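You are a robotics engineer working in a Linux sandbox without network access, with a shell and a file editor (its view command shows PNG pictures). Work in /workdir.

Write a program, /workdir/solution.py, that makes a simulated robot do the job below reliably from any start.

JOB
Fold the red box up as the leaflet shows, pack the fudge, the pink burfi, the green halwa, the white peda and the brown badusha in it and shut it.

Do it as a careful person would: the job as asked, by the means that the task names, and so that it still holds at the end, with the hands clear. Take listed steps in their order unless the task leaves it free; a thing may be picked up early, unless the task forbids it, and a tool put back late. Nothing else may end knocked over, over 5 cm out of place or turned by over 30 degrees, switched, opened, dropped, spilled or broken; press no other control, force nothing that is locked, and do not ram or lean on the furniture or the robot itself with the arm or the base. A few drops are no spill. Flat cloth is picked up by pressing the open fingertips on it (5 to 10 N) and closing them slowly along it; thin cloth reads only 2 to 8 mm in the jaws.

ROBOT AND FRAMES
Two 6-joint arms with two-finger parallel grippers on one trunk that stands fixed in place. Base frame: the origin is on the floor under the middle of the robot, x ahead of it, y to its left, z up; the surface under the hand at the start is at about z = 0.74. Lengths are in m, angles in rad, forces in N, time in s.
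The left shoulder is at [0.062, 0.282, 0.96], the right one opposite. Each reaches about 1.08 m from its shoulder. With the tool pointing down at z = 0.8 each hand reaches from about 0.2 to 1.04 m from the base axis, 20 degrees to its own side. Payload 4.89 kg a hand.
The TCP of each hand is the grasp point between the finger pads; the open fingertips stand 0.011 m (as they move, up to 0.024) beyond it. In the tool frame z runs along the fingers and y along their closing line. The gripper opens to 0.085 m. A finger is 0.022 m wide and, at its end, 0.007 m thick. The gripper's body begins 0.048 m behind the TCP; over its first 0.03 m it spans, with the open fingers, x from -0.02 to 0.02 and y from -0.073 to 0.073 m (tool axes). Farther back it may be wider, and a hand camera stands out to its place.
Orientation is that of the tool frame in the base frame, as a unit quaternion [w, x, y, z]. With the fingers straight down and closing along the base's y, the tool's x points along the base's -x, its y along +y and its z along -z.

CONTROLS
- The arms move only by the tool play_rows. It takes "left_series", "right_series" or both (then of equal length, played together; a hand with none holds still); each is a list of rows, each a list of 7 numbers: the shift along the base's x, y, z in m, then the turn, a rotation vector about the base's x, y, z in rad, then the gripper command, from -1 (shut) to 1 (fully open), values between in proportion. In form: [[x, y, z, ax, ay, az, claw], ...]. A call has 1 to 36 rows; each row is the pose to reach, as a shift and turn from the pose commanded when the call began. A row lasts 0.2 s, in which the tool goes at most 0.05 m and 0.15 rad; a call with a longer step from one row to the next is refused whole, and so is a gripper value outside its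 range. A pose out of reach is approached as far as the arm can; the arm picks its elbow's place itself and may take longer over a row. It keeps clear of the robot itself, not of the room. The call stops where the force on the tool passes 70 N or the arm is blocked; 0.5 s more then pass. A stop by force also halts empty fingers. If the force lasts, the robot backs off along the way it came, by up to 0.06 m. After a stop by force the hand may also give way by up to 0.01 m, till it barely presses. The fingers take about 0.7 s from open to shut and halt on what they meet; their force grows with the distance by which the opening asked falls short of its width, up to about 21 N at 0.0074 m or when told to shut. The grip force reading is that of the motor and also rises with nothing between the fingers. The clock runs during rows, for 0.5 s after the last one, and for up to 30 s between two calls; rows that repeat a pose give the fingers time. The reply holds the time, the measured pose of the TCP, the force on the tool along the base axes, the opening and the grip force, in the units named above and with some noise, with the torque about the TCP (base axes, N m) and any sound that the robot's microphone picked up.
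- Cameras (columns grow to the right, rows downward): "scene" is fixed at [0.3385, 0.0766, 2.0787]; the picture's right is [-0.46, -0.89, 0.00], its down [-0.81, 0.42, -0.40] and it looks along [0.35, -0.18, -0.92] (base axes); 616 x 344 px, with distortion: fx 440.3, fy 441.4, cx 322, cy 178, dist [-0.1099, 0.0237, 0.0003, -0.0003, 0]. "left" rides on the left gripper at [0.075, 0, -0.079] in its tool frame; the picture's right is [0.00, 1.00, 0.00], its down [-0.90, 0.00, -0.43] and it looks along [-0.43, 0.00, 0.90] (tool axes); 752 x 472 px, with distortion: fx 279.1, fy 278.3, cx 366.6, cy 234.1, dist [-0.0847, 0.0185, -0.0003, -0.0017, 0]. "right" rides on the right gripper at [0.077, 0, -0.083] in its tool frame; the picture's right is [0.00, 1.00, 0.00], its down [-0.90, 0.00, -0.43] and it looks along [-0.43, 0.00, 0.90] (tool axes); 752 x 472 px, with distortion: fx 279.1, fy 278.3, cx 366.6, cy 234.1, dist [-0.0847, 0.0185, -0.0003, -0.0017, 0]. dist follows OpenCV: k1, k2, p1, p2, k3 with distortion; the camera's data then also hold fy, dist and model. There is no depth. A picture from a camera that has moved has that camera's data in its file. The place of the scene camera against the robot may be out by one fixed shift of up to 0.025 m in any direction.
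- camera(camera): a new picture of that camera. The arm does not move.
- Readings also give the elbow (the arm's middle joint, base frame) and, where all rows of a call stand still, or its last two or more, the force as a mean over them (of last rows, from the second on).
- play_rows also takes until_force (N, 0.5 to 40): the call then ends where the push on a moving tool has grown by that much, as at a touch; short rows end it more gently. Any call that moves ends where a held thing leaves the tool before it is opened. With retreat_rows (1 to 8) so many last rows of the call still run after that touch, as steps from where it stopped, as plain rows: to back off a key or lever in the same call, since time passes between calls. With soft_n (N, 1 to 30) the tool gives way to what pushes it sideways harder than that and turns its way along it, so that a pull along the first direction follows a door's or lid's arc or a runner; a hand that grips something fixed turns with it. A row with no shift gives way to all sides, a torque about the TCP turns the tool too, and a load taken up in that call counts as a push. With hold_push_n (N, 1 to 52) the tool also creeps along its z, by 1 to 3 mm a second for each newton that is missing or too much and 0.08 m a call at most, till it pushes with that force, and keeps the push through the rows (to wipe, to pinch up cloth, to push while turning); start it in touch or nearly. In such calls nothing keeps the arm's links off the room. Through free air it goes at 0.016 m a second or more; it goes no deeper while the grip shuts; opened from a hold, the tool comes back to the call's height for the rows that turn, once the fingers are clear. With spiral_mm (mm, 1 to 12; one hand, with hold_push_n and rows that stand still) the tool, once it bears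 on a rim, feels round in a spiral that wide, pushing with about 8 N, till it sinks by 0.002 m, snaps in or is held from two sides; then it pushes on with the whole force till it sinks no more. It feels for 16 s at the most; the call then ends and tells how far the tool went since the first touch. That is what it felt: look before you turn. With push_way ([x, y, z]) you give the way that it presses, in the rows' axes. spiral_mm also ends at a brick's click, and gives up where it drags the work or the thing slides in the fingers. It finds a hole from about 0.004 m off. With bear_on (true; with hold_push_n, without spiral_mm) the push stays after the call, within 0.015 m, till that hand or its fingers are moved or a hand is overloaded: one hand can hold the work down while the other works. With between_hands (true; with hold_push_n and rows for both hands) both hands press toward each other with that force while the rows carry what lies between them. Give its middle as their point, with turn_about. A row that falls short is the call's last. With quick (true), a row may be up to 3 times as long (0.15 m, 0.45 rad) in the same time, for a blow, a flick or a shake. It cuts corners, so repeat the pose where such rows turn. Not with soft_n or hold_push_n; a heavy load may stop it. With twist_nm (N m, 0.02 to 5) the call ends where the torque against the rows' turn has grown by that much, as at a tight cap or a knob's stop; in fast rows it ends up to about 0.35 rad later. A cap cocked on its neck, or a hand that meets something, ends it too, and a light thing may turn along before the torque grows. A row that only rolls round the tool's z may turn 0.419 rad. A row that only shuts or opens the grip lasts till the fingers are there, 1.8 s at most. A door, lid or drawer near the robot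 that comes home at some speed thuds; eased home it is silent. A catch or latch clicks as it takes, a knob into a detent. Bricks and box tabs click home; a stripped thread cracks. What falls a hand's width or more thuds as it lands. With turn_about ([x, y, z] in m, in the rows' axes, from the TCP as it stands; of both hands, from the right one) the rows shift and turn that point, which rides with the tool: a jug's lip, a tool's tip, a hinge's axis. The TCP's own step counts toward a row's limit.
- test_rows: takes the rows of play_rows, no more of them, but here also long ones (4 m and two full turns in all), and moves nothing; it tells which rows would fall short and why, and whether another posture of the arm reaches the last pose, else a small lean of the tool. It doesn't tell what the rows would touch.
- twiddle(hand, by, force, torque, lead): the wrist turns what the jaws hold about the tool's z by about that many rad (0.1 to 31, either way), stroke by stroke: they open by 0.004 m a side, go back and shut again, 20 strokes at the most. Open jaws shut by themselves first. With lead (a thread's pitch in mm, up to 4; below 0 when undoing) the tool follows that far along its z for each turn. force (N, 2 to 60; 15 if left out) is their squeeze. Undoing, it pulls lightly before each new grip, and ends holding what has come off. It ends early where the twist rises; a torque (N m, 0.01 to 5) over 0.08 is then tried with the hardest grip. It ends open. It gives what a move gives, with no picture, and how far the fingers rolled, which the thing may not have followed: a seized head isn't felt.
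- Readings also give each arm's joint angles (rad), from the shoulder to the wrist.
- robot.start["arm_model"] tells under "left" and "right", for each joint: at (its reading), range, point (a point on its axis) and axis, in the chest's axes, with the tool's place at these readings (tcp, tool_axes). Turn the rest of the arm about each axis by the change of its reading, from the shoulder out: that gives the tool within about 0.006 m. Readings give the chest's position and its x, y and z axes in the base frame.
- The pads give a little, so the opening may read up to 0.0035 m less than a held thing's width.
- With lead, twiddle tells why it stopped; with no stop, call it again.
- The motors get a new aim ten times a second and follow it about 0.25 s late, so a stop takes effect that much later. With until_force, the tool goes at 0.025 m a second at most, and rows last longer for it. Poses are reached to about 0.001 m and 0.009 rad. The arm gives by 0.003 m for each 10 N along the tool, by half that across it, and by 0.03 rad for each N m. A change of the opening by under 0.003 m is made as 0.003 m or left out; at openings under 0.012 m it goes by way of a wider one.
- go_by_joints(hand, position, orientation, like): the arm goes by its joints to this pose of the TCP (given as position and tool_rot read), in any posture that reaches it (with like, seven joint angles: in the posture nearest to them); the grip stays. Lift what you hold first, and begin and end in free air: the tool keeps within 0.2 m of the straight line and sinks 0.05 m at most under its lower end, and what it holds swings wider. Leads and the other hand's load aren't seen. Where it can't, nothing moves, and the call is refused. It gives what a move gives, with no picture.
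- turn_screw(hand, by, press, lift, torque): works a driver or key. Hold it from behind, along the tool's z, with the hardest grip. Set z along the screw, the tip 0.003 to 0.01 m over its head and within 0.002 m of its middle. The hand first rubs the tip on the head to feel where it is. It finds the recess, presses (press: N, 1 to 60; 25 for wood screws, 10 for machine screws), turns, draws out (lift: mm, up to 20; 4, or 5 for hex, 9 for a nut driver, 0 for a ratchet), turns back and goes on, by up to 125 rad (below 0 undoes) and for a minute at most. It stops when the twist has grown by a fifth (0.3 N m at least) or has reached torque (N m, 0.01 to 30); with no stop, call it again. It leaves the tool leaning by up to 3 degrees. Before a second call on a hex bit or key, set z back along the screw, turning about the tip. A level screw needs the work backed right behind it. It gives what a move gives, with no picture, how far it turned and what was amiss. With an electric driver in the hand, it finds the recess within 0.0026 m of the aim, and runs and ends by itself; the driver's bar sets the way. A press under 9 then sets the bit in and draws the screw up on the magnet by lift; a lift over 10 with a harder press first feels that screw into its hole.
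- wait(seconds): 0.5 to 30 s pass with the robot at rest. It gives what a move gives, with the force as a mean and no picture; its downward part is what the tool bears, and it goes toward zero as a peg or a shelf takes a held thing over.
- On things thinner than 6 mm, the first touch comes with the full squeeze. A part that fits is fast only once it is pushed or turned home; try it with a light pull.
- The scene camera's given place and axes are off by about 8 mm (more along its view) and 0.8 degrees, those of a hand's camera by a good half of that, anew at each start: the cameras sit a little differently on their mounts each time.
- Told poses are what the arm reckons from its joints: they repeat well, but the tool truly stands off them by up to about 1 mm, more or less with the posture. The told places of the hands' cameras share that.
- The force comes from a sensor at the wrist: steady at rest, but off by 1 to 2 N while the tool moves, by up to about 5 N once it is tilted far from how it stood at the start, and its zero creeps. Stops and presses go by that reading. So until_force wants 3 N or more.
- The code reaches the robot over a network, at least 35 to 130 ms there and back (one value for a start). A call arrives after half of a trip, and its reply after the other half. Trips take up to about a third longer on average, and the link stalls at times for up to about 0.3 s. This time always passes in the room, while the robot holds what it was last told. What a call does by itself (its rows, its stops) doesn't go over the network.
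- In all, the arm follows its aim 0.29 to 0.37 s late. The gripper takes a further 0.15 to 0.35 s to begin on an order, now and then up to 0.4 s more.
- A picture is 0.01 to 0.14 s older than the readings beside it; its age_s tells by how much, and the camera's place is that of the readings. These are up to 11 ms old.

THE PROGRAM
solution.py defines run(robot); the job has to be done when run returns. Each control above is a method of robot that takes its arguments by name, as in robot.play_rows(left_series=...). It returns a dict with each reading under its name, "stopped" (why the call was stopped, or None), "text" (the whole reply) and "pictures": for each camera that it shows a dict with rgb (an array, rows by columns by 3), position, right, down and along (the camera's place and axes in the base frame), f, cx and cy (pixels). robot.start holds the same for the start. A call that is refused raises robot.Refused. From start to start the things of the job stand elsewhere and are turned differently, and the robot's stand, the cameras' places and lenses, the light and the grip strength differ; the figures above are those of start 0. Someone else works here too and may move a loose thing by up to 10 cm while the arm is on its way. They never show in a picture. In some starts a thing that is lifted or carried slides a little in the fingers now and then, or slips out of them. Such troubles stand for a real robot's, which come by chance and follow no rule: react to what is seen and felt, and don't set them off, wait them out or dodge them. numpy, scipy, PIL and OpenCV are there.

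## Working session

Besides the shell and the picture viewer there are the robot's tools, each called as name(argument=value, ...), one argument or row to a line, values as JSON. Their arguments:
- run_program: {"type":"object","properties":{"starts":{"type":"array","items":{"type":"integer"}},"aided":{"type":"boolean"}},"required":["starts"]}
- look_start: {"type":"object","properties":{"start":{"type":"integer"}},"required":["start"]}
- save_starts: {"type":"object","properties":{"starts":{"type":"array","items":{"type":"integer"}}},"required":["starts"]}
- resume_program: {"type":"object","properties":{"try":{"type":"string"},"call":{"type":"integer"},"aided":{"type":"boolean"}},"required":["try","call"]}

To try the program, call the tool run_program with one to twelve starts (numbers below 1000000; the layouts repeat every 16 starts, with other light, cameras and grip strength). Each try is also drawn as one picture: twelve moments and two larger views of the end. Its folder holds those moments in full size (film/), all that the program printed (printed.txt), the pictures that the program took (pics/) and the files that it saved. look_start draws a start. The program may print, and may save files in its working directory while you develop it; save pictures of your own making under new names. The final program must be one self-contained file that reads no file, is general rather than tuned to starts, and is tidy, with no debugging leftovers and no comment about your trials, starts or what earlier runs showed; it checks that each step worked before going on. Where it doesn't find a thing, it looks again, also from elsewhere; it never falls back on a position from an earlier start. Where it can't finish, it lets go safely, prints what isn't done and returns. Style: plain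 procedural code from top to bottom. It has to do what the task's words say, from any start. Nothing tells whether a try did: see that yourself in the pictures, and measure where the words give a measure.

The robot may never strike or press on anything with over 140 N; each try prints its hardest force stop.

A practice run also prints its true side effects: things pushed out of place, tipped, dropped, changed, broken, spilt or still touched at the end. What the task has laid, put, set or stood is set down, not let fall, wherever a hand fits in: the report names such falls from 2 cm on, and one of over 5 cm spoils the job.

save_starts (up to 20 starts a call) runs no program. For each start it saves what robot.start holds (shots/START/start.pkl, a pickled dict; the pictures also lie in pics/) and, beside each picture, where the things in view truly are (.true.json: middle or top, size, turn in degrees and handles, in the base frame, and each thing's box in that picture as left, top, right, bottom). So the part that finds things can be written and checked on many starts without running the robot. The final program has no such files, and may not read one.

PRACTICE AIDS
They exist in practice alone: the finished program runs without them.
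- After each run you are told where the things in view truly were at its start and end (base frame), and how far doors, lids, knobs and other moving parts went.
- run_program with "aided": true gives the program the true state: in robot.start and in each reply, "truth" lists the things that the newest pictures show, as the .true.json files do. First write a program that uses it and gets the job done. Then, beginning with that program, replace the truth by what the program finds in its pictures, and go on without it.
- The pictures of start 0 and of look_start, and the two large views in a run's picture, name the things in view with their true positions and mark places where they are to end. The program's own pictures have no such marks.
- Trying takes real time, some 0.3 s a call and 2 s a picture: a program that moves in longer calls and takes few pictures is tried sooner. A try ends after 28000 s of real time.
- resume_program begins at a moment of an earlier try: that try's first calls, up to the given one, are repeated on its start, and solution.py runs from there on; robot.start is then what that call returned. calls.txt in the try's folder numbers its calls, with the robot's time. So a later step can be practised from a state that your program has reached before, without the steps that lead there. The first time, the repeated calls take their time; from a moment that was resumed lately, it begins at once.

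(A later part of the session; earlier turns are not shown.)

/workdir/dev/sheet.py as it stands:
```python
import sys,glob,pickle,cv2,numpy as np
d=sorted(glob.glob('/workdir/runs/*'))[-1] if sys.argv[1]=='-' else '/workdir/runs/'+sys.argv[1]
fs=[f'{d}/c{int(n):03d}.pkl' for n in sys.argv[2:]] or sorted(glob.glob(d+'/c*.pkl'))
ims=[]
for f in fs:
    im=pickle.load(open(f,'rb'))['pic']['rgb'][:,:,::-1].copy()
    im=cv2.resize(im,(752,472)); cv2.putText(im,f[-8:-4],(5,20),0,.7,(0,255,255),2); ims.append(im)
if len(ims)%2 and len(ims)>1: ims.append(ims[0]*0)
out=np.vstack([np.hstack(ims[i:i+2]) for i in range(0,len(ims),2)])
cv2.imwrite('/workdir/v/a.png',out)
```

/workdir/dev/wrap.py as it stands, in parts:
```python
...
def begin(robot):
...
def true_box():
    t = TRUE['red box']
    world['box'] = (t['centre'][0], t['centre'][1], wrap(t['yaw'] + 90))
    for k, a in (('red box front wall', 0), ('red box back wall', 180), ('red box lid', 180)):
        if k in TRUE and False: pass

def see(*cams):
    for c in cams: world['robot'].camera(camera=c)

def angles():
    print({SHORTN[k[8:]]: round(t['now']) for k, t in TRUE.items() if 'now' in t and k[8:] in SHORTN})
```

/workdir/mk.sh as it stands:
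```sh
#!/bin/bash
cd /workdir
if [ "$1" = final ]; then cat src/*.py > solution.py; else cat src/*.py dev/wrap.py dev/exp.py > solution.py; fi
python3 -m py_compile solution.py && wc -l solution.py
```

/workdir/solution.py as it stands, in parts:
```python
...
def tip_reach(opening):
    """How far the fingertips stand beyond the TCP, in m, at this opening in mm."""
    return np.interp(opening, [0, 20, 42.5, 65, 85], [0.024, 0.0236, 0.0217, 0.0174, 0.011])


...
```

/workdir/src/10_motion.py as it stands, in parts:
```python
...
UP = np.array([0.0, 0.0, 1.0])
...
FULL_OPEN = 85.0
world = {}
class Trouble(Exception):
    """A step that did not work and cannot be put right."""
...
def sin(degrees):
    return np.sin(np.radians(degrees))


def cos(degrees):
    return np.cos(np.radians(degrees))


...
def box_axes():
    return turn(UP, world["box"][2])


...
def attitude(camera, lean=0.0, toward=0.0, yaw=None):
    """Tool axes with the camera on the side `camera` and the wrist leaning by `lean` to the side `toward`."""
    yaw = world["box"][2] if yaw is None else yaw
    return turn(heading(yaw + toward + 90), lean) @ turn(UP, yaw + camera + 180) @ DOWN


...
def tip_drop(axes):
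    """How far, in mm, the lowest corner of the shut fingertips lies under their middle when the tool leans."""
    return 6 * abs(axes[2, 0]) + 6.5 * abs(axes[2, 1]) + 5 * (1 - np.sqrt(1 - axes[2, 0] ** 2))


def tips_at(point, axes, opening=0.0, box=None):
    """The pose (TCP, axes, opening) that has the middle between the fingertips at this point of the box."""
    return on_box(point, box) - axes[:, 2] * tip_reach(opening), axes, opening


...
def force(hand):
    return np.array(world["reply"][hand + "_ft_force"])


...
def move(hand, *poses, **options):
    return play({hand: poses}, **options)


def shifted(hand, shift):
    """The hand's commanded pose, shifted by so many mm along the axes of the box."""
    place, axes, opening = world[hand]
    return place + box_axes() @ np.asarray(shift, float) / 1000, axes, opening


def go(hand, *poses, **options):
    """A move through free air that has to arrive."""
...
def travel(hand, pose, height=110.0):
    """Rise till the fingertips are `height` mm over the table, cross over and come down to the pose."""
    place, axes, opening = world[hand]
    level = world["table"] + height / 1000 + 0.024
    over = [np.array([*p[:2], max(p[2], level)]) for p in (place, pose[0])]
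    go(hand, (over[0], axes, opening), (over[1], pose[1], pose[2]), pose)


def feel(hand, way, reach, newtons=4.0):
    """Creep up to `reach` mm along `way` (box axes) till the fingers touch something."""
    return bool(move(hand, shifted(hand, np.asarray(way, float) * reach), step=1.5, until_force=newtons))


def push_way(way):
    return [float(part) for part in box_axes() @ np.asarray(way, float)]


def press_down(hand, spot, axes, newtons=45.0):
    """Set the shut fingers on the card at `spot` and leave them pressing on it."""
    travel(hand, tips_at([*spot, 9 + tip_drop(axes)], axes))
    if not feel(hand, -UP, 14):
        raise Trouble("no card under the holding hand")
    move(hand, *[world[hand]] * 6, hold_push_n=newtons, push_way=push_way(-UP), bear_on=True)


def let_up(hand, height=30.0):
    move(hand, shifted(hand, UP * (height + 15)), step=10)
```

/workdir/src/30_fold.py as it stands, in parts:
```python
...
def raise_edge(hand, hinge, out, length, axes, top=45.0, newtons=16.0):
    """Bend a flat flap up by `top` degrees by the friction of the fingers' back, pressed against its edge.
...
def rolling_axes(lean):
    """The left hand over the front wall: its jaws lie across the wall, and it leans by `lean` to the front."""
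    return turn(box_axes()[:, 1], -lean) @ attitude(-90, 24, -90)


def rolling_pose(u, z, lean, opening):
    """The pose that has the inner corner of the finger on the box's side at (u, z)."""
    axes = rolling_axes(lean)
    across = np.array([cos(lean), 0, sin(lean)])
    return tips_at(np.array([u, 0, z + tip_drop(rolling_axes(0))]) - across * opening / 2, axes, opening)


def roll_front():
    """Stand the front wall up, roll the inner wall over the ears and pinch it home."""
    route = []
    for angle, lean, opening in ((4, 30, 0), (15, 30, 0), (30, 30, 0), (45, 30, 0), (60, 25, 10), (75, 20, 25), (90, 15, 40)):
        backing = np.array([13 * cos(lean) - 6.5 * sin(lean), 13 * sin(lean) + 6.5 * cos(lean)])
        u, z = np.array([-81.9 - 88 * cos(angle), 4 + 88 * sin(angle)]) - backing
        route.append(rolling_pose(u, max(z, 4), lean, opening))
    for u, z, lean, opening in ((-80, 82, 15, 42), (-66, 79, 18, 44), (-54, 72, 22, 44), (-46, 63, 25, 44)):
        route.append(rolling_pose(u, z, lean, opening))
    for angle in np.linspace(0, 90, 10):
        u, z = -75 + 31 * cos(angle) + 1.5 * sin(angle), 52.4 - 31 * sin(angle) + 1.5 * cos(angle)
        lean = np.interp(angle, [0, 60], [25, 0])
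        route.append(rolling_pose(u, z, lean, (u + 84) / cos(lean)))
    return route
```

View /workdir/v/a.png

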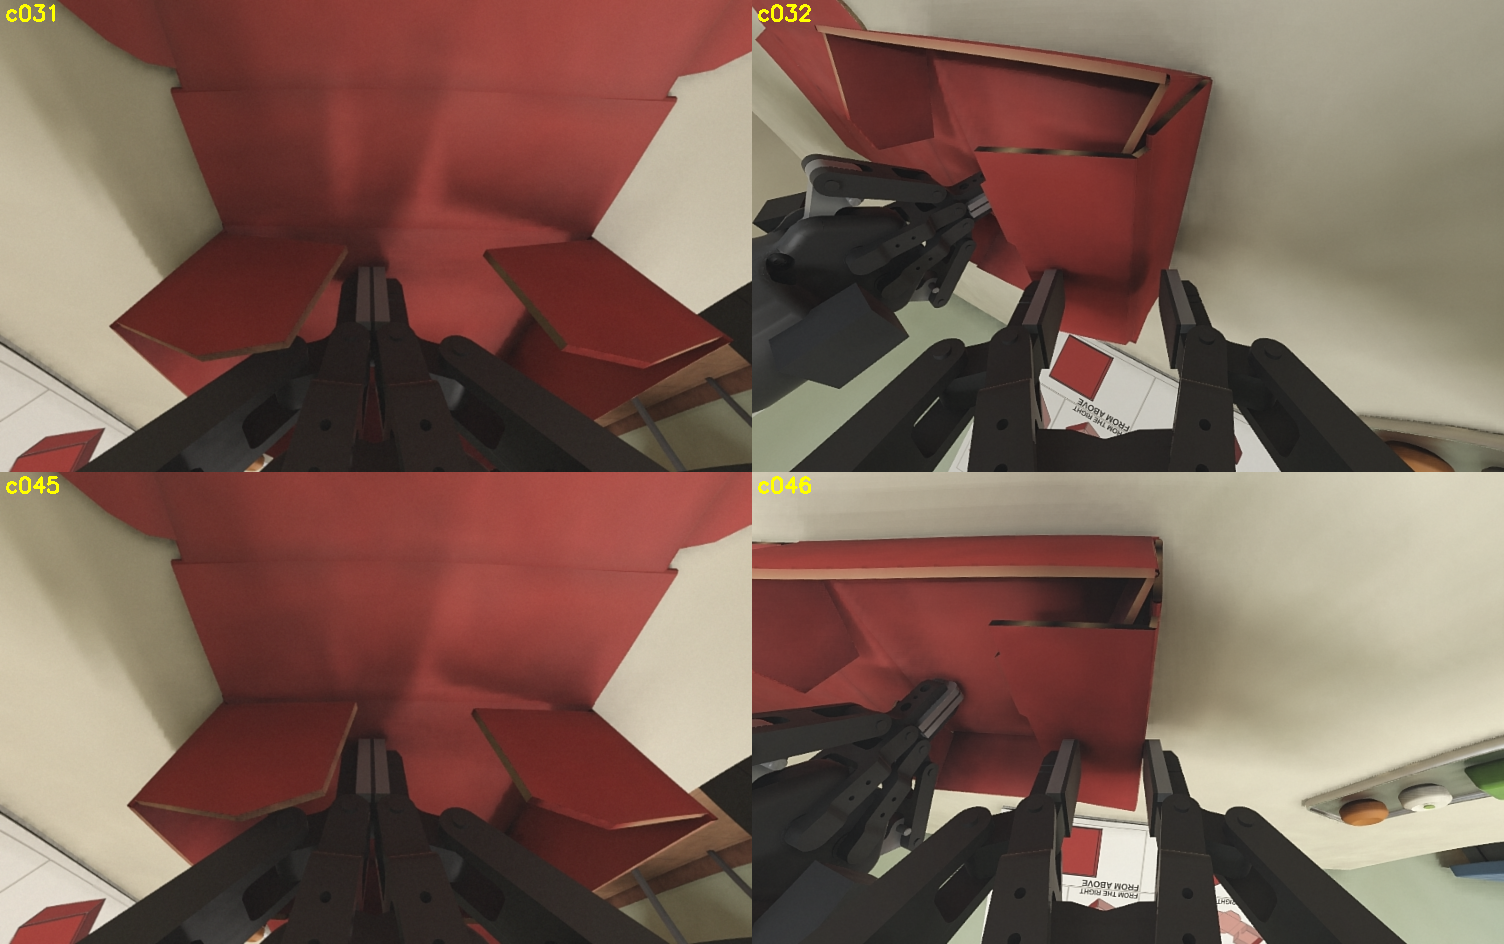

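```bash
cd /workdir
python3 - <<'E'
s=open('src/10_motion.py').read()
a=s.index('def press_down'); b=s.index('def let_up')
s=s[:a]+'''def bear_down(hand, newtons):
    """Leave the hand pressing down, and ease off the sideways push that the arm's give adds to that."""
    options = dict(hold_push_n=newtons, push_way=push_way(-UP), bear_on=True)
    move(hand, *[world[hand]] * 6, **options)
    sideways = box_axes().T @ force(hand) * [1, 1, 0]
    if np.linalg.norm(sideways) > 3:
        eased = shifted(hand, sideways * 0.25)
        move(hand, *[eased] * 4, **options)


def press_down(hand, spot, axes, newtons=45.0):
    """Set the shut fingers on the card at `spot` and leave them pressing on it."""
    travel(hand, tips_at([*spot, 9 + tip_drop(axes)], axes))
    if not feel(hand, -UP, 14):
        raise Trouble("no card under the holding hand")
    bear_down(hand, newtons)


'''+s[b:]
open('src/10_motion.py','w').write(s)
s=open('src/30_fold.py').read()
a=s.index('    for u, z, lean, opening in ((-80')
s=s[:a]+'''    for u, z, lean, opening in ((-80, 82, 15, 42), (-66, 81, 18, 44), (-55, 76, 22, 44), (-48, 68, 25, 42)):
        route.append(rolling_pose(u, z, lean, opening))
    for angle in np.linspace(0, 90, 10):
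        crease = np.interp(angle, [40, 90], [-78.4, -75]), np.interp(angle, [40, 90], [58, 52.4])
        u, z = crease[0] + 31 * cos(angle) + 1.5 * sin(angle), crease[1] - 31 * sin(angle) + 1.5 * cos(angle)
        lean = np.interp(angle, [0, 60], [25, 0])
        route.append(rolling_pose(u, z, lean, (u + 84) / cos(lean)))
    return route


def hold_sides_upright():
    """Press both back ears down with the open right hand, which pulls the sides upright and holds the box."""
    travel("right", tips_at([84, 0, 70], attitude(0), FULL_OPEN))
    if not feel("right", -UP, 32, 7):
        raise Trouble("no back ears under the holding hand")
    bear_down("right", 18)
'''
open('src/30_fold.py','w').write(s)
E
cat > dev/exp.py <<'E'

def run(robot):
    begin(robot); true_box()
    press_down('right', (50, 15), attitude(0, 15, 0), 40)
    raise_edge('left', (-137, 0), 180, 51.5, rolling_axes(0), 56, 16)
    let_up('right'); see('right'); true_box()
    hold_sides_upright()
    route = roll_front()
    go('left', shifted('left', [-20, 0, 0]), tips_at([-220, 0, 12], rolling_axes(30)))
    see('left', 'right'); angles()
    for k, pose in enumerate(route):
        move('left', pose, step=8, loaded=True)
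        if k in (10, 14, 17, 20): see('left')
    angles()
E
./mk.sh
```

```text
420 solution.py
```

resume_program(
  try="018_start3",
  call=67,
  aided=true,
)

```text
start 3: the program ran to its end; ended at 255 s after 49 calls; force stops 0; side effects: wr sweet box front is still touched; wr sweet box right front ear is still touched; wr sweet box right back ear is still touched; wr sweet box left back ear is still touched; picture: runs/021_start3/film.png
truly, at the start (base frame, m): red box middle [0.792, -0.128, 0.741], turned -160.0 degrees; fudge middle [0.74, 0.254, 0.755], turned -111.0 degrees; red box inside top [0.793, -0.13, 0.743], turned -160.0 degrees; pink burfi middle [0.794, 0.237, 0.754], turned -118.0 degrees; green halwa middle [0.843, 0.208, 0.754], turned -112.0 degrees; white peda middle [0.896, 0.191, 0.753], turned -114.0 degrees; brown badusha middle [0.945, 0.163, 0.754], turned -114.0 degrees; red box right side middle [0.696, -0.163, 0.741], turned to -0.0 degrees (shut 90.0, open 0.0); red box right front ear middle [0.659, -0.062, 0.741], turned to -0.0 degrees (shut 90.0, open 0.0); red box right back ear middle [0.733, -0.263, 0.741], turned to 0.0 degrees (shut 90.0, open 0.0); red box front wall middle [0.755, -0.027, 0.741], turned to -0.0 degrees (shut 90.0, open 0.0); red box wall top middle [0.745, 0.0, 0.741], turned to -0.0 degrees (shut 90.0, open 0.0)
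truly, at the end (base frame, m): red box middle [0.789, -0.198, 0.749], turned -174.0 degrees; fudge middle [0.74, 0.254, 0.755], turned -111.0 degrees; red box inside top [0.79, -0.199, 0.75], turned -174.0 degrees; pink burfi middle [0.794, 0.237, 0.754], turned -118.0 degrees; green halwa middle [0.843, 0.208, 0.754], turned -112.0 degrees; white peda middle [0.896, 0.191, 0.753], turned -114.0 degrees; brown badusha middle [0.945, 0.163, 0.754], turned -114.0 degrees; red box right front ear middle [0.735, -0.123, 0.781], turned to 82.7 degrees (shut 90.0, open 0.0); red box front wall middle [0.779, -0.091, 0.758], turned to -0.6 degrees (shut 90.0, open 0.0); red box back wall middle [0.8, -0.304, 0.741], turned to 5.3 degrees (shut 90.0, open 0.0); red box left back ear middle [0.845, -0.276, 0.766], turned to 83.4 degrees (shut 90.0, open 0.0); red box right back ear middle [0.751, -0.284, 0.766], turned to 86.3 degrees (shut 90.0, open 0.0); red box left front ear middle [0.828, -0.113, 0.781], turned to 80.7 degrees (shut 90.0, open 0.0); red box wall top middle [0.776, -0.063, 0.761], turned to 0.9 degrees (shut 90.0, open 0.0); red box inner wall middle [0.774, -0.052, 0.785], turned to 67.1 degrees (shut 90.0, open 0.0); red box right side middle [0.714, -0.208, 0.774], turned to 91.9 degrees (shut 90.0, open 0.0)
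truly, parts that move: red box right side turns from 90 (shut) to 0 (open) degrees: -0 at the start, -0 to 92 on the way, 91.9 at the end; red box right front ear turns from 90 (shut) to 0 (open) degrees: -0 at the start, -0 to 82.7 on the way, 82.7 at the end; red box right back ear turns from 90 (shut) to 0 (open) degrees: 0 at the start, 0 to 88.9 on the way, 86.3 at the end; red box front wall turns from 90 (shut) to 0 (open) degrees: -0 at the start, -0.6 to 10 on the way, -0.6 at the end; red box wall top turns from 90 (shut) to 0 (open) degrees: -0 at the start, -0 to 14.5 on the way, 0.9 at the end; red box inner wall turns from 90 (shut) to 0 (open) degrees: 0 at the start, 0 to 131.4 on the way, 67.1 at the end; red box left front ear turns from 90 (shut) to 0 (open) degrees: 80.4 at the start, 80.4 to 80.8 on the way, 80.7 at the end; red box left side turns from 90 (shut) to 0 (open) degrees: 67.8 at the start, 67.8 to 92 on the way, 91.6 at the end
{'IW': 25, 'WT': 0, 'LFE': 80, 'FW': 0, 'RFE': 79, 'LS': 92, 'LBE': 79, 'RS': 92, 'RBE': 81, 'BW': 0, 'LID': 0}
{'IW': 67, 'WT': 1, 'LFE': 81, 'FW': -1, 'RFE': 83, 'LS': 92, 'LBE': 83, 'RS': 92, 'RBE': 86, 'BW': 5, 'LID': 0}
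```

```bash
cd /workdir && ./lg
```

```text
1 t182 travel<press_down r(49.9 14.8 10.5) F(0.6 -0.3 -0.7) box=(0 0 2 y0 t0) LBE=79 RBE=81 LS=68 LFE=80 RS=70 RFE=79 
2 t184 feel<press_down r(50.2 14.6 5.8) F(0.6 -0.5 0.6) box=(0 0 1 y0 t0) STOP 7 (right hand): touch
3 t186 bear_down<press_down r(50.3 15.2 5.0) F(-1.2 -12.7 40.3) 
4 t187 bear_down<press_down r(50.3 15.4 5.0) F(-0.3 -5.2 40.3) box=(0 1 1 y0 t0) 
5 t191 travel<raise_edge l(-202.1 0.5 9.4) F(-0.4 0.0 1.1) 
6 t193 feel<raise_edge l(-203.0 0.2 4.6) F(0.3 0.3 2.2) STOP 6 (left hand): touch
7 t195 feel<raise_edge l(-193.8 -0.1 4.6) F(-1.0 0.1 1.9) STOP 9 (left hand): touch
8 t197 raise_edge l(-191.8 0.4 4.7) F(-13.8 -1.9 2.5) box=(1 1 1 y0 t0) 
9 t198 raise_edge l(-190.8 0.9 12.4) F(-14.4 -1.8 2.0) IW=4 WT=4 
10 t200 raise_edge l(-186.8 0.9 21.8) F(-14.0 -0.4 3.6) IW=10 WT=10 
11 t202 raise_edge l(-183.4 0.7 29.2) F(-14.5 -1.1 4.9) box=(2 2 1 y0 t0) IW=15 WT=14 
12 t203 raise_edge l(-177.3 0.9 37.9) F(-12.5 -1.0 7.4) IW=27 
13 t205 raise_edge l(-170.4 0.8 44.5) F(-10.4 -1.3 9.7) IW=41 WT=12 
14 t206 raise_edge l(-161.4 0.7 49.7) F(-8.2 -1.4 10.3) IW=56 WT=9 
15 t208 raise_edge l(-201.3 0.1 44.7) F(0.4 0.4 1.1) IW=25 WT=0 
16 t210 let_up r(49.7 11.7 29.2) F(0.5 -0.5 -1.2) box=(-0 -2 2 y0 t0) 
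17 t0 see CAM right 
18 t212 travel<hold_sides_upright r(84.0 0.1 70.0) F(0.7 -0.3 0.5) w85.1 g0.1 box=(0 0 2 y0 t0) 
19 t217 feel<hold_sides_upright r(84.3 0.2 45.3) F(0.5 -0.8 4.1) w88.0 g0.2 box=(0 0 1 y0 t0) RS=84 LS=83 STOP 22 (right hand): touch
20 t219 bear_down<hold_sides_upright r(84.5 0.3 37.7) F(2.4 -3.9 14.3) w88.0 g0.0 box=(0 0 2 y0 t0) RS=92 LS=91 
21 t221 bear_down<hold_sides_upright r(84.4 -0.4 36.6) F(0.6 -1.9 17.8) w88.0 g0.0 LS=92 
22 t223  l(-219.9 0.3 12.0) F(-1.4 0.3 2.7) 
23 t0 see CAM left 
24 t0 see CAM right 
25 t225  l(-178.0 0.3 6.4) F(-4.2 0.8 3.2) IW=34 WT=4 
26 t226  l(-174.6 0.4 16.4) F(-2.5 -0.4 1.9) box=(0 0 3 y0 t1) IW=36 BW=1 WT=5 FW=1 
27 t228  l(-165.6 -0.1 38.1) F(-2.5 -0.3 1.1) box=(1 -0 8 y0 t4) IW=42 BW=4 RBE=82 LBE=80 WT=8 FW=3 LS=91 
28 t229  l(-152.7 0.8 56.5) F(-4.7 -0.2 2.3) box=(1 1 11 y0 t7) IW=52 BW=7 LBE=82 RBE=86 WT=11 FW=6 RS=91 
29 t230  l(-140.2 0.7 69.7) F(-5.1 -0.5 2.3) w9.9 g0.1 box=(1 1 15 y0 t9) IW=67 WT=14 BW=9 LBE=84 RBE=87 FW=8 RFE=80 LFE=81 
30 t232  l(-127.6 1.0 77.4) F(-4.9 0.8 2.1) w26.4 g0.0 box=(2 1 18 y0 t12) IW=86 BW=12 LBE=86 RBE=89 FW=10 
31 t233  l(-112.7 0.7 80.0) F(-2.9 0.7 2.3) w42.5 g0.0 box=(2 1 16 y0 t10) IW=108 BW=10 LBE=85 RBE=88 WT=11 FW=5 
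32 t234  l(-100.2 0.6 78.5) F(-4.0 1.4 1.8) w40.7 g1.7 box=(1 1 14 y0 t9) IW=100 BW=9 LBE=84 WT=9 FW=2 RS=92 
33 t236  l(-86.6 -0.5 76.5) F(-4.2 -0.3 3.2) w44.4 g1.0 IW=117 FW=3 WT=10 
34 t237  l(-75.1 -0.1 70.4) F(-2.9 0.2 3.3) w44.4 g0.6 box=(1 1 12 y0 t7) BW=7 RBE=87 IW=131 FW=2 LS=92 
35 t239  l(-66.8 -0.4 61.0) F(-1.7 0.2 2.5) w41.1 g0.1 box=(2 -0 9 y0 t6) BW=6 RFE=79 FW=-1 IW=67 WT=1 
36 t0 see CAM left 
37 t241  l(-65.4 0.7 53.7) F(-1.4 -0.2 2.6) w41.1 g0.1 
38 t242  l(-65.8 0.1 49.8) F(-1.2 0.2 2.3) w38.5 g0.0 RBE=86 
39 t243  l(-66.4 -0.4 45.4) F(-0.6 0.4 2.4) w38.5 g0.1 
40 t245  l(-67.1 0.2 42.7) F(-0.4 0.0 2.0) w34.3 g0.0 box=(2 -0 10 y0 t6) 
41 t0 see CAM left 
42 t247  l(-68.4 0.1 39.2) F(-0.7 0.7 1.8) w30.4 g0.0 RFE=80 
43 t248  l(-69.8 0.3 35.4) F(-0.6 0.3 1.9) w27.3 g0.2 box=(2 -0 9 y0 t6) 
44 t250  l(-71.0 0.1 32.1) F(-0.6 0.7 1.7) w24.4 g0.1 RFE=82 
45 t0 see CAM left 
46 t252  l(-73.6 0.4 27.9) F(-0.2 0.4 1.4) w19.1 g0.1 
47 t253  l(-75.8 0.6 25.2) F(0.1 0.2 2.1) w15.2 g0.2 
48 t255  l(-77.8 0.1 23.9) F(-0.1 0.2 1.3) w10.3 g0.0 box=(2 -0 9 y0 t5) RFE=83 BW=5 LBE=83 
49 t0 see CAM left 
```

```bash
cd /workdir
python3 - <<'E'
s=open('src/30_fold.py').read()
a=s.index('def rolling_pose')
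s=s[:a]+'''def rolling_pose(wall, top, inner, lean, straddle):
    """The pose in which one finger bears on the inner wall, when the front wall, the wall top and the inner wall
    have risen by these angles from the table. With `straddle` the other finger stands just outside the front wall."""
    def ray(angle):
        return np.array([-cos(angle), 0, sin(angle)])

    hinge = np.array([-81.9, 0, 1.5])
    normal, across, shank = ray(inner - 90), ray(180 - lean), ray(90 - lean)
    corners = [across * a + shank * b for a, b in ((-3.25, 0), (3.25, 0), (9.75, 6.5))]
    tip = hinge + 50.9 * ray(wall) + 6.9 * ray(top) + 33 * ray(inner) + normal * (1.5 - min(normal @ c for c in corners))
    pad, outward = tip - across * 3.25, ray(wall - 90)
    opening = min(50.0, ((pad - hinge) @ outward - 2.0) / (across @ outward)) if straddle else 0.0
    axes = rolling_axes(lean)
    return tips_at(pad - across * opening / 2 + UP * tip_drop(rolling_axes(0)), axes, opening)


def roll_front():
    """Stand the front wall up, roll the inner wall over the ears and pinch it home."""
    stages = np.array([(3, 11, 60, 30), (5, 18, 105, 25), (25, 38, 128, 25), (50, 63, 155, 22), (72, 85, 180, 20),
                       (79, 92, 200, 16), (85, 105, 225, 10), (89, 140, 250, 4), (90, 180, 270, 0)], float)
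    route = [tips_at([-187, 0, 9], rolling_axes(30))]
    for at in np.arange(0, len(stages) - 0.9, 0.5):
        stage = [np.interp(at, range(len(stages)), column) for column in stages.T]
        route.append(rolling_pose(*stage, straddle=at >= 1))
    return route
'''
open('src/30_fold.py','w').write(s)
E
cat > dev/exp.py <<'E'

def run(robot):
    begin(robot); true_box()
    press_down('right', (50, 15), attitude(0, 15, 0), 40)
    raise_edge('left', (-137, 0), 180, 51.5, rolling_axes(0), 56, 16)
    see('right'); true_box()
    route = roll_front()
    go('left', shifted('left', [-20, 0, 0]), tips_at([-215, 0, 10], rolling_axes(30)))
    see('left'); angles()
    for k, pose in enumerate(route):
        move('left', pose, step=8, loaded=True)
        if k in (9, 13, 15, 17): see('left')
    move('left', (*world['left'][:2], 0.0), loaded=True)
    see('left')
    angles()
E
./mk.sh; python3 - <<'E'
exec(open('/workdir/solution.py').read())
world.update(box=(0,0,0),table=0)
for p,a,o in roll_front(): print(np.round((p+a[:,2]*tip_reach(o))*1000,1),round(o,1))
E
```

```text
416 solution.py
[-187.    0.    9.] 0.0
[-168.6    0.    29.7] 0.0
[-154.9    0.    39.8] 0.0
[-160.9    0.    32.1] 50.0
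[-151.2    0.    40. ] 50.0
[-138.5    0.    47.2] 44.2
[-122.7    0.    54.2] 38.1
[-107.5    0.    57.3] 34.5
[-95.1   0.   57.5] 32.9
[-83.6   0.   55.6] 32.5
[-79.9   0.   51.9] 31.7
[-77.    0.   48.1] 30.5
[-75.1   0.   43.2] 28.4
[-74.1   0.   38.6] 25.6
[-74.    0.   33.8] 22.9
[-74.7   0.   29.4] 19.3
[-76.4   0.   25.6] 15.4
[-78.7   0.   22.3] 10.4
```

resume_program(
  try="018_start3",
  call=67,
  aided=true,
)

```text
start 3: the program ran to its end; ended at 240 s after 42 calls; force stops 0; side effects: wr sweet box is still touched; wr sweet box roll is still touched; wr sweet box inner is still touched; picture: runs/022_start3/film.png
truly, at the start (base frame, m): red box middle [0.792, -0.128, 0.741], turned -160.0 degrees; fudge middle [0.74, 0.254, 0.755], turned -111.0 degrees; red box inside top [0.793, -0.13, 0.743], turned -160.0 degrees; pink burfi middle [0.794, 0.237, 0.754], turned -118.0 degrees; green halwa middle [0.843, 0.208, 0.754], turned -112.0 degrees; white peda middle [0.896, 0.191, 0.753], turned -114.0 degrees; brown badusha middle [0.945, 0.163, 0.754], turned -114.0 degrees; red box right side middle [0.696, -0.163, 0.741], turned to -0.0 degrees (shut 90.0, open 0.0); red box right front ear middle [0.659, -0.062, 0.741], turned to -0.0 degrees (shut 90.0, open 0.0); red box right back ear middle [0.733, -0.263, 0.741], turned to 0.0 degrees (shut 90.0, open 0.0); red box front wall middle [0.755, -0.027, 0.741], turned to -0.0 degrees (shut 90.0, open 0.0); red box wall top middle [0.745, 0.0, 0.741], turned to -0.0 degrees (shut 90.0, open 0.0)
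truly, at the end (base frame, m): red box middle [0.793, -0.198, 0.741], turned -174.0 degrees; fudge middle [0.74, 0.254, 0.755], turned -111.0 degrees; pink burfi middle [0.794, 0.237, 0.754], turned -118.0 degrees; green halwa middle [0.843, 0.208, 0.754], turned -112.0 degrees; white peda middle [0.896, 0.191, 0.753], turned -114.0 degrees; brown badusha middle [0.945, 0.163, 0.754], turned -114.0 degrees; red box wall top middle [0.785, -0.121, 0.796], turned to 12.2 degrees (shut 90.0, open 0.0); red box inner wall middle [0.788, -0.147, 0.796], turned to 79.2 degrees (shut 90.0, open 0.0); red box left back ear middle [0.854, -0.275, 0.771], turned to 79.4 degrees (shut 90.0, open 0.0); red box front wall middle [0.785, -0.118, 0.767], turned to 94.3 degrees (shut 90.0, open 0.0); red box back wall middle [0.804, -0.304, 0.741], turned to 0.0 degrees (shut 90.0, open 0.0); red box right front ear middle [0.731, -0.14, 0.771], turned to 119.6 degrees (shut 90.0, open 0.0); red box right back ear middle [0.748, -0.285, 0.771], turned to 81.1 degrees (shut 90.0, open 0.0); red box left front ear middle [0.843, -0.13, 0.771], turned to 122.7 degrees (shut 90.0, open 0.0); red box left side middle [0.873, -0.19, 0.767], turned to 80.1 degrees (shut 90.0, open 0.0); red box right side middle [0.712, -0.206, 0.767], turned to 80.1 degrees (shut 90.0, open 0.0)
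truly, parts that move: red box right side turns from 90 (shut) to 0 (open) degrees: -0 at the start, -0 to 80.1 on the way, 80.1 at the end; red box right front ear turns from 90 (shut) to 0 (open) degrees: -0 at the start, -0 to 120 on the way, 119.6 at the end; red box right back ear turns from 90 (shut) to 0 (open) degrees: 0 at the start, 0 to 81.1 on the way, 81.1 at the end; red box front wall turns from 90 (shut) to 0 (open) degrees: -0 at the start, -0 to 96.3 on the way, 94.3 at the end; red box wall top turns from 90 (shut) to 0 (open) degrees: -0 at the start, -0 to 14.5 on the way, 12.2 at the end; red box inner wall turns from 90 (shut) to 0 (open) degrees: 0 at the start, 0 to 79.2 on the way, 79.2 at the end; red box left front ear turns from 90 (shut) to 0 (open) degrees: 80.4 at the start, 80.4 to 122.9 on the way, 122.7 at the end; red box left side turns from 90 (shut) to 0 (open) degrees: 67.8 at the start, 67.6 to 80.1 on the way, 80.1 at the end
{'IW': 25, 'WT': 0, 'LFE': 80, 'FW': 0, 'RFE': 79, 'LS': 68, 'LBE': 79, 'RS': 70, 'RBE': 81, 'BW': 0}
{'IW': 79, 'WT': 12, 'LFE': 123, 'FW': 94, 'RFE': 120, 'LS': 80, 'LBE': 79, 'RS': 80, 'RBE': 81, 'BW': 0}
```

```bash
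cd /workdir && ./lg 14; python3 dev/sheet.py - 29 34 37 42
```

```text
14 t206 raise_edge l(-161.4 0.7 49.7) F(-8.2 -1.4 10.3) IW=56 WT=9 
15 t208 raise_edge l(-201.3 0.1 44.7) F(0.4 0.4 1.1) IW=25 WT=0 
16 t0 see CAM right 
17 t210  l(-214.9 -0.3 9.8) F(-2.1 -0.3 2.4) box=(0 0 1 y0 t0) 
18 t0 see CAM left 
19 t212  l(-187.1 0.2 8.4) F(-3.2 0.7 2.3) IW=27 WT=2 FW=1 
20 t214  l(-169.3 -0.4 29.0) F(-3.3 -0.4 1.6) IW=41 WT=7 FW=8 
21 t215  l(-155.9 0.4 40.2) F(-4.5 1.0 2.2) IW=51 WT=11 FW=13 
22 t216  l(-162.1 0.4 32.5) F(-3.9 0.8 3.3) w50.4 g0.1 IW=74 WT=14 FW=14 
23 t217  l(-152.8 0.4 39.6) F(-4.4 -0.0 2.4) w51.3 g0.0 IW=75 WT=12 FW=21 
24 t219  l(-139.4 0.5 47.8) F(-4.6 1.2 2.3) w45.1 g0.1 FW=30 
25 t221  l(-123.8 0.1 55.3) F(-4.2 1.9 3.1) w39.6 g0.0 WT=11 FW=39 
26 t223  l(-108.9 0.8 59.3) F(-4.1 2.0 4.0) w36.7 g0.0 IW=78 FW=48 
27 t224  l(-97.4 1.0 62.9) F(-7.6 1.3 10.0) w35.6 g0.6 IW=77 FW=58 
28 t225  l(-84.6 1.4 65.6) F(-4.9 1.6 16.7) w36.1 g3.2 IW=73 FW=76 RFE=90 LFE=92 RS=69 
29 t0 see CAM left WT=10 FW=77 RFE=91 LFE=93 
30 t227  l(-77.7 0.5 63.6) F(-2.3 -0.7 4.6) w31.2 g0.4 WT=8 IW=71 FW=90 RFE=107 LFE=109 LS=71 RS=72 STOP 1 (left hand): the held thing left the tool; the commanded pose is now the measured one
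31 t229  l(-73.2 0.5 61.5) F(3.7 0.0 23.6) w33.7 g7.4 IW=70 FW=96 RFE=115 LFE=117 LS=73 RS=74 
32 t230  l(-71.0 0.7 61.6) F(2.2 -1.9 29.5) w31.2 g7.7 WT=10 IW=71 RFE=117 LFE=120 LS=74 RS=75 
33 t232  l(-69.5 0.6 61.7) F(0.4 -4.5 38.2) w28.8 g7.3 WT=13 IW=69 RFE=119 LFE=121 LS=76 RS=76 
34 t0 see CAM left 
35 t234  l(-68.1 0.4 61.9) F(3.3 -2.0 44.9) w25.5 g7.7 WT=14 IW=70 LFE=122 LS=77 RS=77 
36 t235  l(-67.0 0.5 61.7) F(5.6 -3.8 51.7) w22.9 g8.6 IW=72 RFE=120 LFE=123 LS=78 RS=78 
37 t0 see CAM left 
38 t237  l(-66.4 0.5 61.7) F(8.7 -5.0 58.0) w20.5 g15.9 IW=75 FW=95 LS=79 RS=79 
39 t239  l(-66.9 0.5 61.6) F(13.5 -3.1 61.4) w20.5 g28.0 WT=13 IW=78 FW=94 LS=80 RS=80 
40 t0 see CAM left 
41 t240  l(-67.2 0.5 61.5) F(12.9 -3.2 61.6) w20.0 g27.6 WT=12 IW=79 
42 t0 see CAM left 
```

```bash
cd /workdir && python3 - <<'E'
s=open('src/30_fold.py').read()
a=s.index('def rolling_pose')
s=s[:a]+'''def rolling_pose(wall, top, inner, lean, slack):
    """The pose in which one finger bears on the inner wall, when the front wall, the wall top and the inner wall
    have risen by these angles from the table. The other finger stands `slack` mm outside the front wall."""
    def ray(angle):
        return np.array([-cos(angle), 0, sin(angle)])

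    hinge = np.array([-81.9, 0, 1.5])
    creases = np.cumsum([hinge + 50.9 * ray(wall), 6.9 * ray(top)], axis=0)
    normal, outward, across, shank = ray(inner - 90), ray(wall - 90), ray(180 - lean), ray(90 - lean)
    corners = [across * a + shank * b for a, b in ((0, 0), (6.5, 0), (13, 6.5))]
    pad = creases[1] + 31 * ray(inner) + normal * (1.5 - min(normal @ corner for corner in corners))
    snug = max(*((pad - creases) @ across + 2), ((pad - hinge) @ outward - 2) / (across @ outward))
    opening = float(np.clip(snug + slack, 0, 52))
    axes = rolling_axes(lean)
    return tips_at(pad - across * opening / 2 + UP * tip_drop(rolling_axes(0)), axes, opening)


def roll_front():
    """Stand the front wall up, roll the inner wall over the ears and pinch it home."""
    stages = np.array([(3, 11, 60, 30, -200), (12, 25, 100, 28, 15), (30, 42, 119, 35, 15), (48, 60, 137, 45, 15),
                       (57, 69, 150, 48, 14), (61, 74, 165, 45, 6), (65, 78, 180, 40, 0), (70, 83, 195, 30, 0),
                       (77, 92, 210, 20, 0), (85, 108, 232, 10, 0), (89, 140, 252, 4, 0), (90, 180, 270, 0, 0)], float)
    route = [tips_at([-187, 0, 9], rolling_axes(30))]
    for at in np.arange(0, len(stages) - 0.9, 0.5):
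        route.append(rolling_pose(*[np.interp(at, range(len(stages)), column) for column in stages.T]))
    return route
'''
open('src/30_fold.py','w').write(s)
E
cat > dev/exp.py <<'E'

def run(robot):
    begin(robot); true_box()
    route = roll_front()
    for k, pose in enumerate(route):
        move('left', pose, step=8, loaded=True)
        if k in (11, 15, 19, 22): see('left')
    move('left', (*world['left'][:2], 0.0), loaded=True)
    see('left')
    angles()
E
./mk.sh; python3 - <<'E'
exec(open('/workdir/solution.py').read())
world.update(box=(0,0,0),table=0)
for p,a,o in roll_front(): print(np.round((p+a[:,2]*tip_reach(o))*1000,1)[::2],round(o,1), end='; ')
E
grep -n "" runs/022_start3/calls.txt | sed -n 83,88p | cut -c1-150
```

```text
412 solution.py
[-187.    9.] 0.0; [-167.6   27.9] 0.0; [-155.8   41.7] 0.0; [-163.1   37.5] 52.0; [-152.3   43.9] 52.0; [-141.2   48.7] 52.0; [-128.1   51.9] 50.0; [-115.4   52.8] 49.8; [-109.    52.6] 49.8; [-102.6   51.8] 49.7; [-98.   51.2] 45.7; [-93.5  50.4] 41.4; [-90.   49.3] 37.5; [-86.6  48. ] 33.4; [-84.7  46.5] 31.9; [-82.9  44.9] 30.3; [-80.6  43.5] 29.0; [-78.5  41.9] 27.7; [-76.6  38.9] 25.5; [-75.2  36.1] 22.9; [-75.1  33. ] 20.7; [-75.4  30.1] 17.9; [-76.8  27. ] 14.6; [-78.7  24.3] 10.4; 83:83 208.4 s camera
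84:84 210.2 s play_rows
85:85 210.3 s camera
86:86 211.9 s play_rows
87:87 213.5 s play_rows
88:88 214.9 s play_rows
```

resume_program(
  try="022_start3",
  call=85,
  aided=true,
)

```text
start 3: the program ran to its end; ended at 247 s after 30 calls; force stops 0; side effects: wr sweet box is still touched; wr sweet box roll is still touched; wr sweet box inner is still touched; picture: runs/023_start3/film.png
truly, at the start (base frame, m): red box middle [0.792, -0.128, 0.741], turned -160.0 degrees; fudge middle [0.74, 0.254, 0.755], turned -111.0 degrees; red box inside top [0.793, -0.13, 0.743], turned -160.0 degrees; pink burfi middle [0.794, 0.237, 0.754], turned -118.0 degrees; green halwa middle [0.843, 0.208, 0.754], turned -112.0 degrees; white peda middle [0.896, 0.191, 0.753], turned -114.0 degrees; brown badusha middle [0.945, 0.163, 0.754], turned -114.0 degrees; red box right side middle [0.696, -0.163, 0.741], turned to -0.0 degrees (shut 90.0, open 0.0); red box right front ear middle [0.659, -0.062, 0.741], turned to -0.0 degrees (shut 90.0, open 0.0); red box right back ear middle [0.733, -0.263, 0.741], turned to 0.0 degrees (shut 90.0, open 0.0); red box front wall middle [0.755, -0.027, 0.741], turned to -0.0 degrees (shut 90.0, open 0.0); red box wall top middle [0.745, 0.0, 0.741], turned to -0.0 degrees (shut 90.0, open 0.0)
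truly, at the end (base frame, m): red box middle [0.793, -0.198, 0.741], turned -174.0 degrees; fudge middle [0.74, 0.254, 0.755], turned -111.0 degrees; red box inside top [0.793, -0.199, 0.743], turned -174.0 degrees; pink burfi middle [0.794, 0.237, 0.754], turned -118.0 degrees; green halwa middle [0.843, 0.208, 0.754], turned -112.0 degrees; white peda middle [0.896, 0.191, 0.753], turned -114.0 degrees; brown badusha middle [0.945, 0.163, 0.754], turned -114.0 degrees; red box wall top middle [0.785, -0.122, 0.796], turned to 21.5 degrees (shut 90.0, open 0.0); red box inner wall middle [0.788, -0.148, 0.796], turned to 69.6 degrees (shut 90.0, open 0.0); red box left back ear middle [0.854, -0.275, 0.771], turned to 79.4 degrees (shut 90.0, open 0.0); red box front wall middle [0.785, -0.118, 0.767], turned to 94.0 degrees (shut 90.0, open 0.0); red box back wall middle [0.804, -0.304, 0.741], turned to 0.0 degrees (shut 90.0, open 0.0); red box right front ear middle [0.731, -0.139, 0.771], turned to 118.5 degrees (shut 90.0, open 0.0); red box right back ear middle [0.749, -0.285, 0.771], turned to 81.1 degrees (shut 90.0, open 0.0); red box left front ear middle [0.842, -0.129, 0.771], turned to 121.4 degrees (shut 90.0, open 0.0); red box left side middle [0.873, -0.189, 0.767], turned to 80.4 degrees (shut 90.0, open 0.0)
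truly, parts that move: red box right side turns from 90 (shut) to 0 (open) degrees: -0 at the start, -0 to 80.4 on the way, 80.4 at the end; red box right front ear turns from 90 (shut) to 0 (open) degrees: -0 at the start, -0 to 118.5 on the way, 118.5 at the end; red box right back ear turns from 90 (shut) to 0 (open) degrees: 0 at the start, 0 to 81.1 on the way, 81.1 at the end; red box front wall turns from 90 (shut) to 0 (open) degrees: -0 at the start, -0 to 96 on the way, 94 at the end; red box wall top turns from 90 (shut) to 0 (open) degrees: -0 at the start, -0 to 21.5 on the way, 21.5 at the end; red box inner wall turns from 90 (shut) to 0 (open) degrees: 0 at the start, 0 to 69.6 on the way, 69.6 at the end; red box left front ear turns from 90 (shut) to 0 (open) degrees: 80.4 at the start, 80.4 to 121.4 on the way, 121.4 at the end; red box left side turns from 90 (shut) to 0 (open) degrees: 67.8 at the start, 67.8 to 80.4 on the way, 80.4 at the end
{'LBE': 79, 'BW': 0, 'IW': 70, 'RBE': 81, 'LS': 80, 'WT': 22, 'RS': 80, 'FW': 94, 'LFE': 121, 'RFE': 118}
```

```bash
cd /workdir && ./lg
```

```text
1 t212  l(-187.2 -0.2 8.7) F(-3.2 0.7 2.3) box=(0 0 1 y0 t0) IW=27 LBE=79 WT=2 RBE=81 LS=68 FW=1 RS=70 RFE=79 LFE=80 
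2 t214  l(-168.3 -0.2 27.7) F(-3.6 0.2 2.2) IW=41 WT=7 FW=8 
3 t215  l(-156.5 -0.0 41.9) F(-3.5 0.3 0.8) IW=45 WT=9 FW=17 
4 t216  l(-164.1 0.3 38.6) F(-4.4 0.4 3.9) w52.4 g0.1 IW=58 WT=13 FW=23 
5 t217  l(-153.5 -0.0 44.5) F(-4.4 0.6 3.4) w52.8 g0.1 IW=57 FW=31 
6 t218  l(-142.7 -0.0 50.2) F(-5.4 0.4 3.3) w53.7 g0.1 IW=54 WT=11 FW=40 
7 t220  l(-129.9 0.1 53.5) F(-5.3 1.6 4.8) w51.7 g0.7 IW=56 WT=12 FW=46 
8 t221  l(-116.6 -0.4 55.2) F(-5.4 -0.4 5.7) w51.7 g1.2 IW=58 FW=58 
9 t222  l(-109.4 -1.1 54.2) F(-4.6 -2.3 5.7) w50.8 g0.7 WT=11 IW=54 FW=70 RFE=81 LFE=81 
10 t223  l(-103.4 -0.9 54.4) F(-4.6 -0.8 6.2) w50.8 g1.1 WT=10 IW=53 FW=75 RFE=84 LFE=83 
11 t225  l(-97.9 -0.9 55.1) F(-4.2 -1.0 8.3) w46.9 g2.9 WT=11 IW=56 FW=78 RFE=85 LFE=84 
12 t227  l(-93.1 -0.8 55.8) F(-3.5 -1.2 11.4) w43.1 g3.5 IW=58 FW=81 RFE=87 LFE=88 
13 t0 see CAM left 
14 t228  l(-89.8 -0.8 56.8) F(-2.7 -1.4 14.3) w40.0 g4.7 IW=59 FW=83 RFE=91 LFE=92 
15 t230  l(-85.2 -0.6 57.9) F(-1.6 -0.7 17.5) w36.1 g6.2 IW=61 FW=86 RFE=96 LFE=98 LS=69 
16 t232  l(-82.5 -0.8 58.5) F(0.1 -2.6 21.9) w34.8 g7.8 IW=62 FW=88 RFE=100 LFE=102 RS=71 
17 t233  l(-79.3 -0.8 59.4) F(1.5 -2.6 24.7) w33.2 g8.7 IW=64 FW=91 RFE=104 LFE=107 LS=70 RS=72 
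18 t0 see CAM left RFE=105 LS=71 
19 t234  l(-77.1 -0.8 59.7) F(3.2 -2.0 25.7) w33.2 g9.1 IW=65 FW=93 RFE=109 LFE=112 LS=72 RS=73 
20 t236  l(-74.0 -1.0 60.1) F(3.3 -2.2 28.3) w31.2 g9.3 IW=66 FW=96 RFE=114 LFE=116 LS=74 RS=75 
21 t238  l(-72.1 -0.7 61.2) F(1.4 -5.8 33.9) w28.4 g8.8 WT=13 IW=67 RFE=115 LFE=118 LS=75 
22 t239  l(-70.5 -0.7 61.9) F(-0.4 -6.4 40.3) w25.5 g6.8 WT=16 IW=65 RFE=117 LFE=119 LS=76 RS=76 
23 t0 see CAM left WT=17 
24 t241  l(-69.2 -0.8 62.1) F(1.0 -7.0 45.3) w23.1 g6.8 WT=20 RFE=118 LFE=120 LS=77 RS=78 
25 t243  l(-68.3 -1.1 62.2) F(5.7 -4.3 48.4) w20.9 g8.1 WT=21 FW=95 LFE=121 LS=78 
26 t244  l(-67.2 -0.9 61.9) F(9.7 -6.6 54.7) w18.5 g12.8 IW=67 LS=79 RS=79 
27 t0 see CAM left 
28 t246  l(-67.6 -0.8 62.1) F(10.7 -6.0 57.1) w18.0 g29.0 WT=22 IW=69 FW=94 LS=80 RS=80 
29 t247  l(-67.8 -0.8 62.0) F(10.4 -6.3 57.2) w18.0 g28.9 IW=70 
30 t0 see CAM left 
```

```bash
cd /workdir && cat > dev/exp.py <<'E'

def run(robot):
    begin(robot); true_box()
    R = world['robot']
    go('left', shifted('left', [0, 0, 40])); see('right')
    for k in range(8):
        move('right', shifted('right', [0, 0, 4]), *[shifted('right', [0, 0, 4])] * 2, loaded=True)
    move('right', shifted('right', [0, 0, 30])); R.wait(seconds=3); R.wait(seconds=25)
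    for k in range(9):
        move('right', *[shifted('right', [0, 0, -4 if k else -30])] * 4, loaded=True)
    move('right', shifted('right', [0, 0, 50])); R.wait(seconds=3)
    angles()
E
./mk.sh; tail -1 runs/021_start3/calls.txt
```

```text
414 solution.py
116 255.0 s camera
```

resume_program(
  try="021_start3",
  call=116,
  aided=true,
)

```text
start 3: the program ran to its end; ended at 316 s after 24 calls; force stops 0; side effects: none; picture: runs/024_start3/film.png
truly, at the start (base frame, m): red box middle [0.792, -0.128, 0.741], turned -160.0 degrees; fudge middle [0.74, 0.254, 0.755], turned -111.0 degrees; red box inside top [0.793, -0.13, 0.743], turned -160.0 degrees; pink burfi middle [0.794, 0.237, 0.754], turned -118.0 degrees; green halwa middle [0.843, 0.208, 0.754], turned -112.0 degrees; white peda middle [0.896, 0.191, 0.753], turned -114.0 degrees; brown badusha middle [0.945, 0.163, 0.754], turned -114.0 degrees; red box right side middle [0.696, -0.163, 0.741], turned to -0.0 degrees (shut 90.0, open 0.0); red box right front ear middle [0.659, -0.062, 0.741], turned to -0.0 degrees (shut 90.0, open 0.0); red box right back ear middle [0.733, -0.263, 0.741], turned to 0.0 degrees (shut 90.0, open 0.0); red box front wall middle [0.755, -0.027, 0.741], turned to -0.0 degrees (shut 90.0, open 0.0); red box wall top middle [0.745, 0.0, 0.741], turned to -0.0 degrees (shut 90.0, open 0.0)
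truly, at the end (base frame, m): red box middle [0.787, -0.197, 0.742], turned -174.0 degrees; fudge middle [0.74, 0.254, 0.755], turned -111.0 degrees; red box inside top [0.787, -0.199, 0.743], turned -174.0 degrees; pink burfi middle [0.794, 0.237, 0.754], turned -118.0 degrees; green halwa middle [0.843, 0.208, 0.754], turned -112.0 degrees; white peda middle [0.896, 0.191, 0.753], turned -114.0 degrees; brown badusha middle [0.945, 0.163, 0.754], turned -114.0 degrees; red box right front ear middle [0.724, -0.119, 0.773], turned to 79.1 degrees (shut 90.0, open 0.0); red box left back ear middle [0.851, -0.276, 0.773], turned to 76.2 degrees (shut 90.0, open 0.0); red box right back ear middle [0.741, -0.286, 0.773], turned to 79.1 degrees (shut 90.0, open 0.0); red box left front ear middle [0.833, -0.109, 0.774], turned to 80.5 degrees (shut 90.0, open 0.0); red box back wall middle [0.798, -0.304, 0.741], turned to 0.1 degrees (shut 90.0, open 0.0); red box front wall middle [0.776, -0.09, 0.742], turned to -0.4 degrees (shut 90.0, open 0.0); red box inner wall middle [0.771, -0.049, 0.765], turned to 67.0 degrees (shut 90.0, open 0.0); red box wall top middle [0.773, -0.062, 0.742], turned to 0.9 degrees (shut 90.0, open 0.0); red box right side middle [0.705, -0.206, 0.767], turned to 76.4 degrees (shut 90.0, open 0.0)
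truly, parts that move: red box right side turns from 90 (shut) to 0 (open) degrees: -0 at the start, -0 to 92 on the way, 76.4 at the end; red box right front ear turns from 90 (shut) to 0 (open) degrees: -0 at the start, -0 to 82.7 on the way, 79.1 at the end; red box right back ear turns from 90 (shut) to 0 (open) degrees: 0 at the start, 0 to 88.9 on the way, 79.1 at the end; red box front wall turns from 90 (shut) to 0 (open) degrees: -0 at the start, -0.6 to 10 on the way, -0.4 at the end; red box wall top turns from 90 (shut) to 0 (open) degrees: -0 at the start, -0 to 14.5 on the way, 0.9 at the end; red box inner wall turns from 90 (shut) to 0 (open) degrees: 0 at the start, 0 to 131.4 on the way, 67 at the end; red box left front ear turns from 90 (shut) to 0 (open) degrees: 80.4 at the start, 80.4 to 80.8 on the way, 80.5 at the end; red box left side turns from 90 (shut) to 0 (open) degrees: 67.8 at the start, 67.8 to 92.1 on the way, 75.8 at the end
{'RFE': 79, 'FW': 0, 'BW': 0, 'LBE': 76, 'RBE': 79, 'LFE': 80, 'WT': 1, 'IW': 67, 'RS': 76, 'LS': 76}
```

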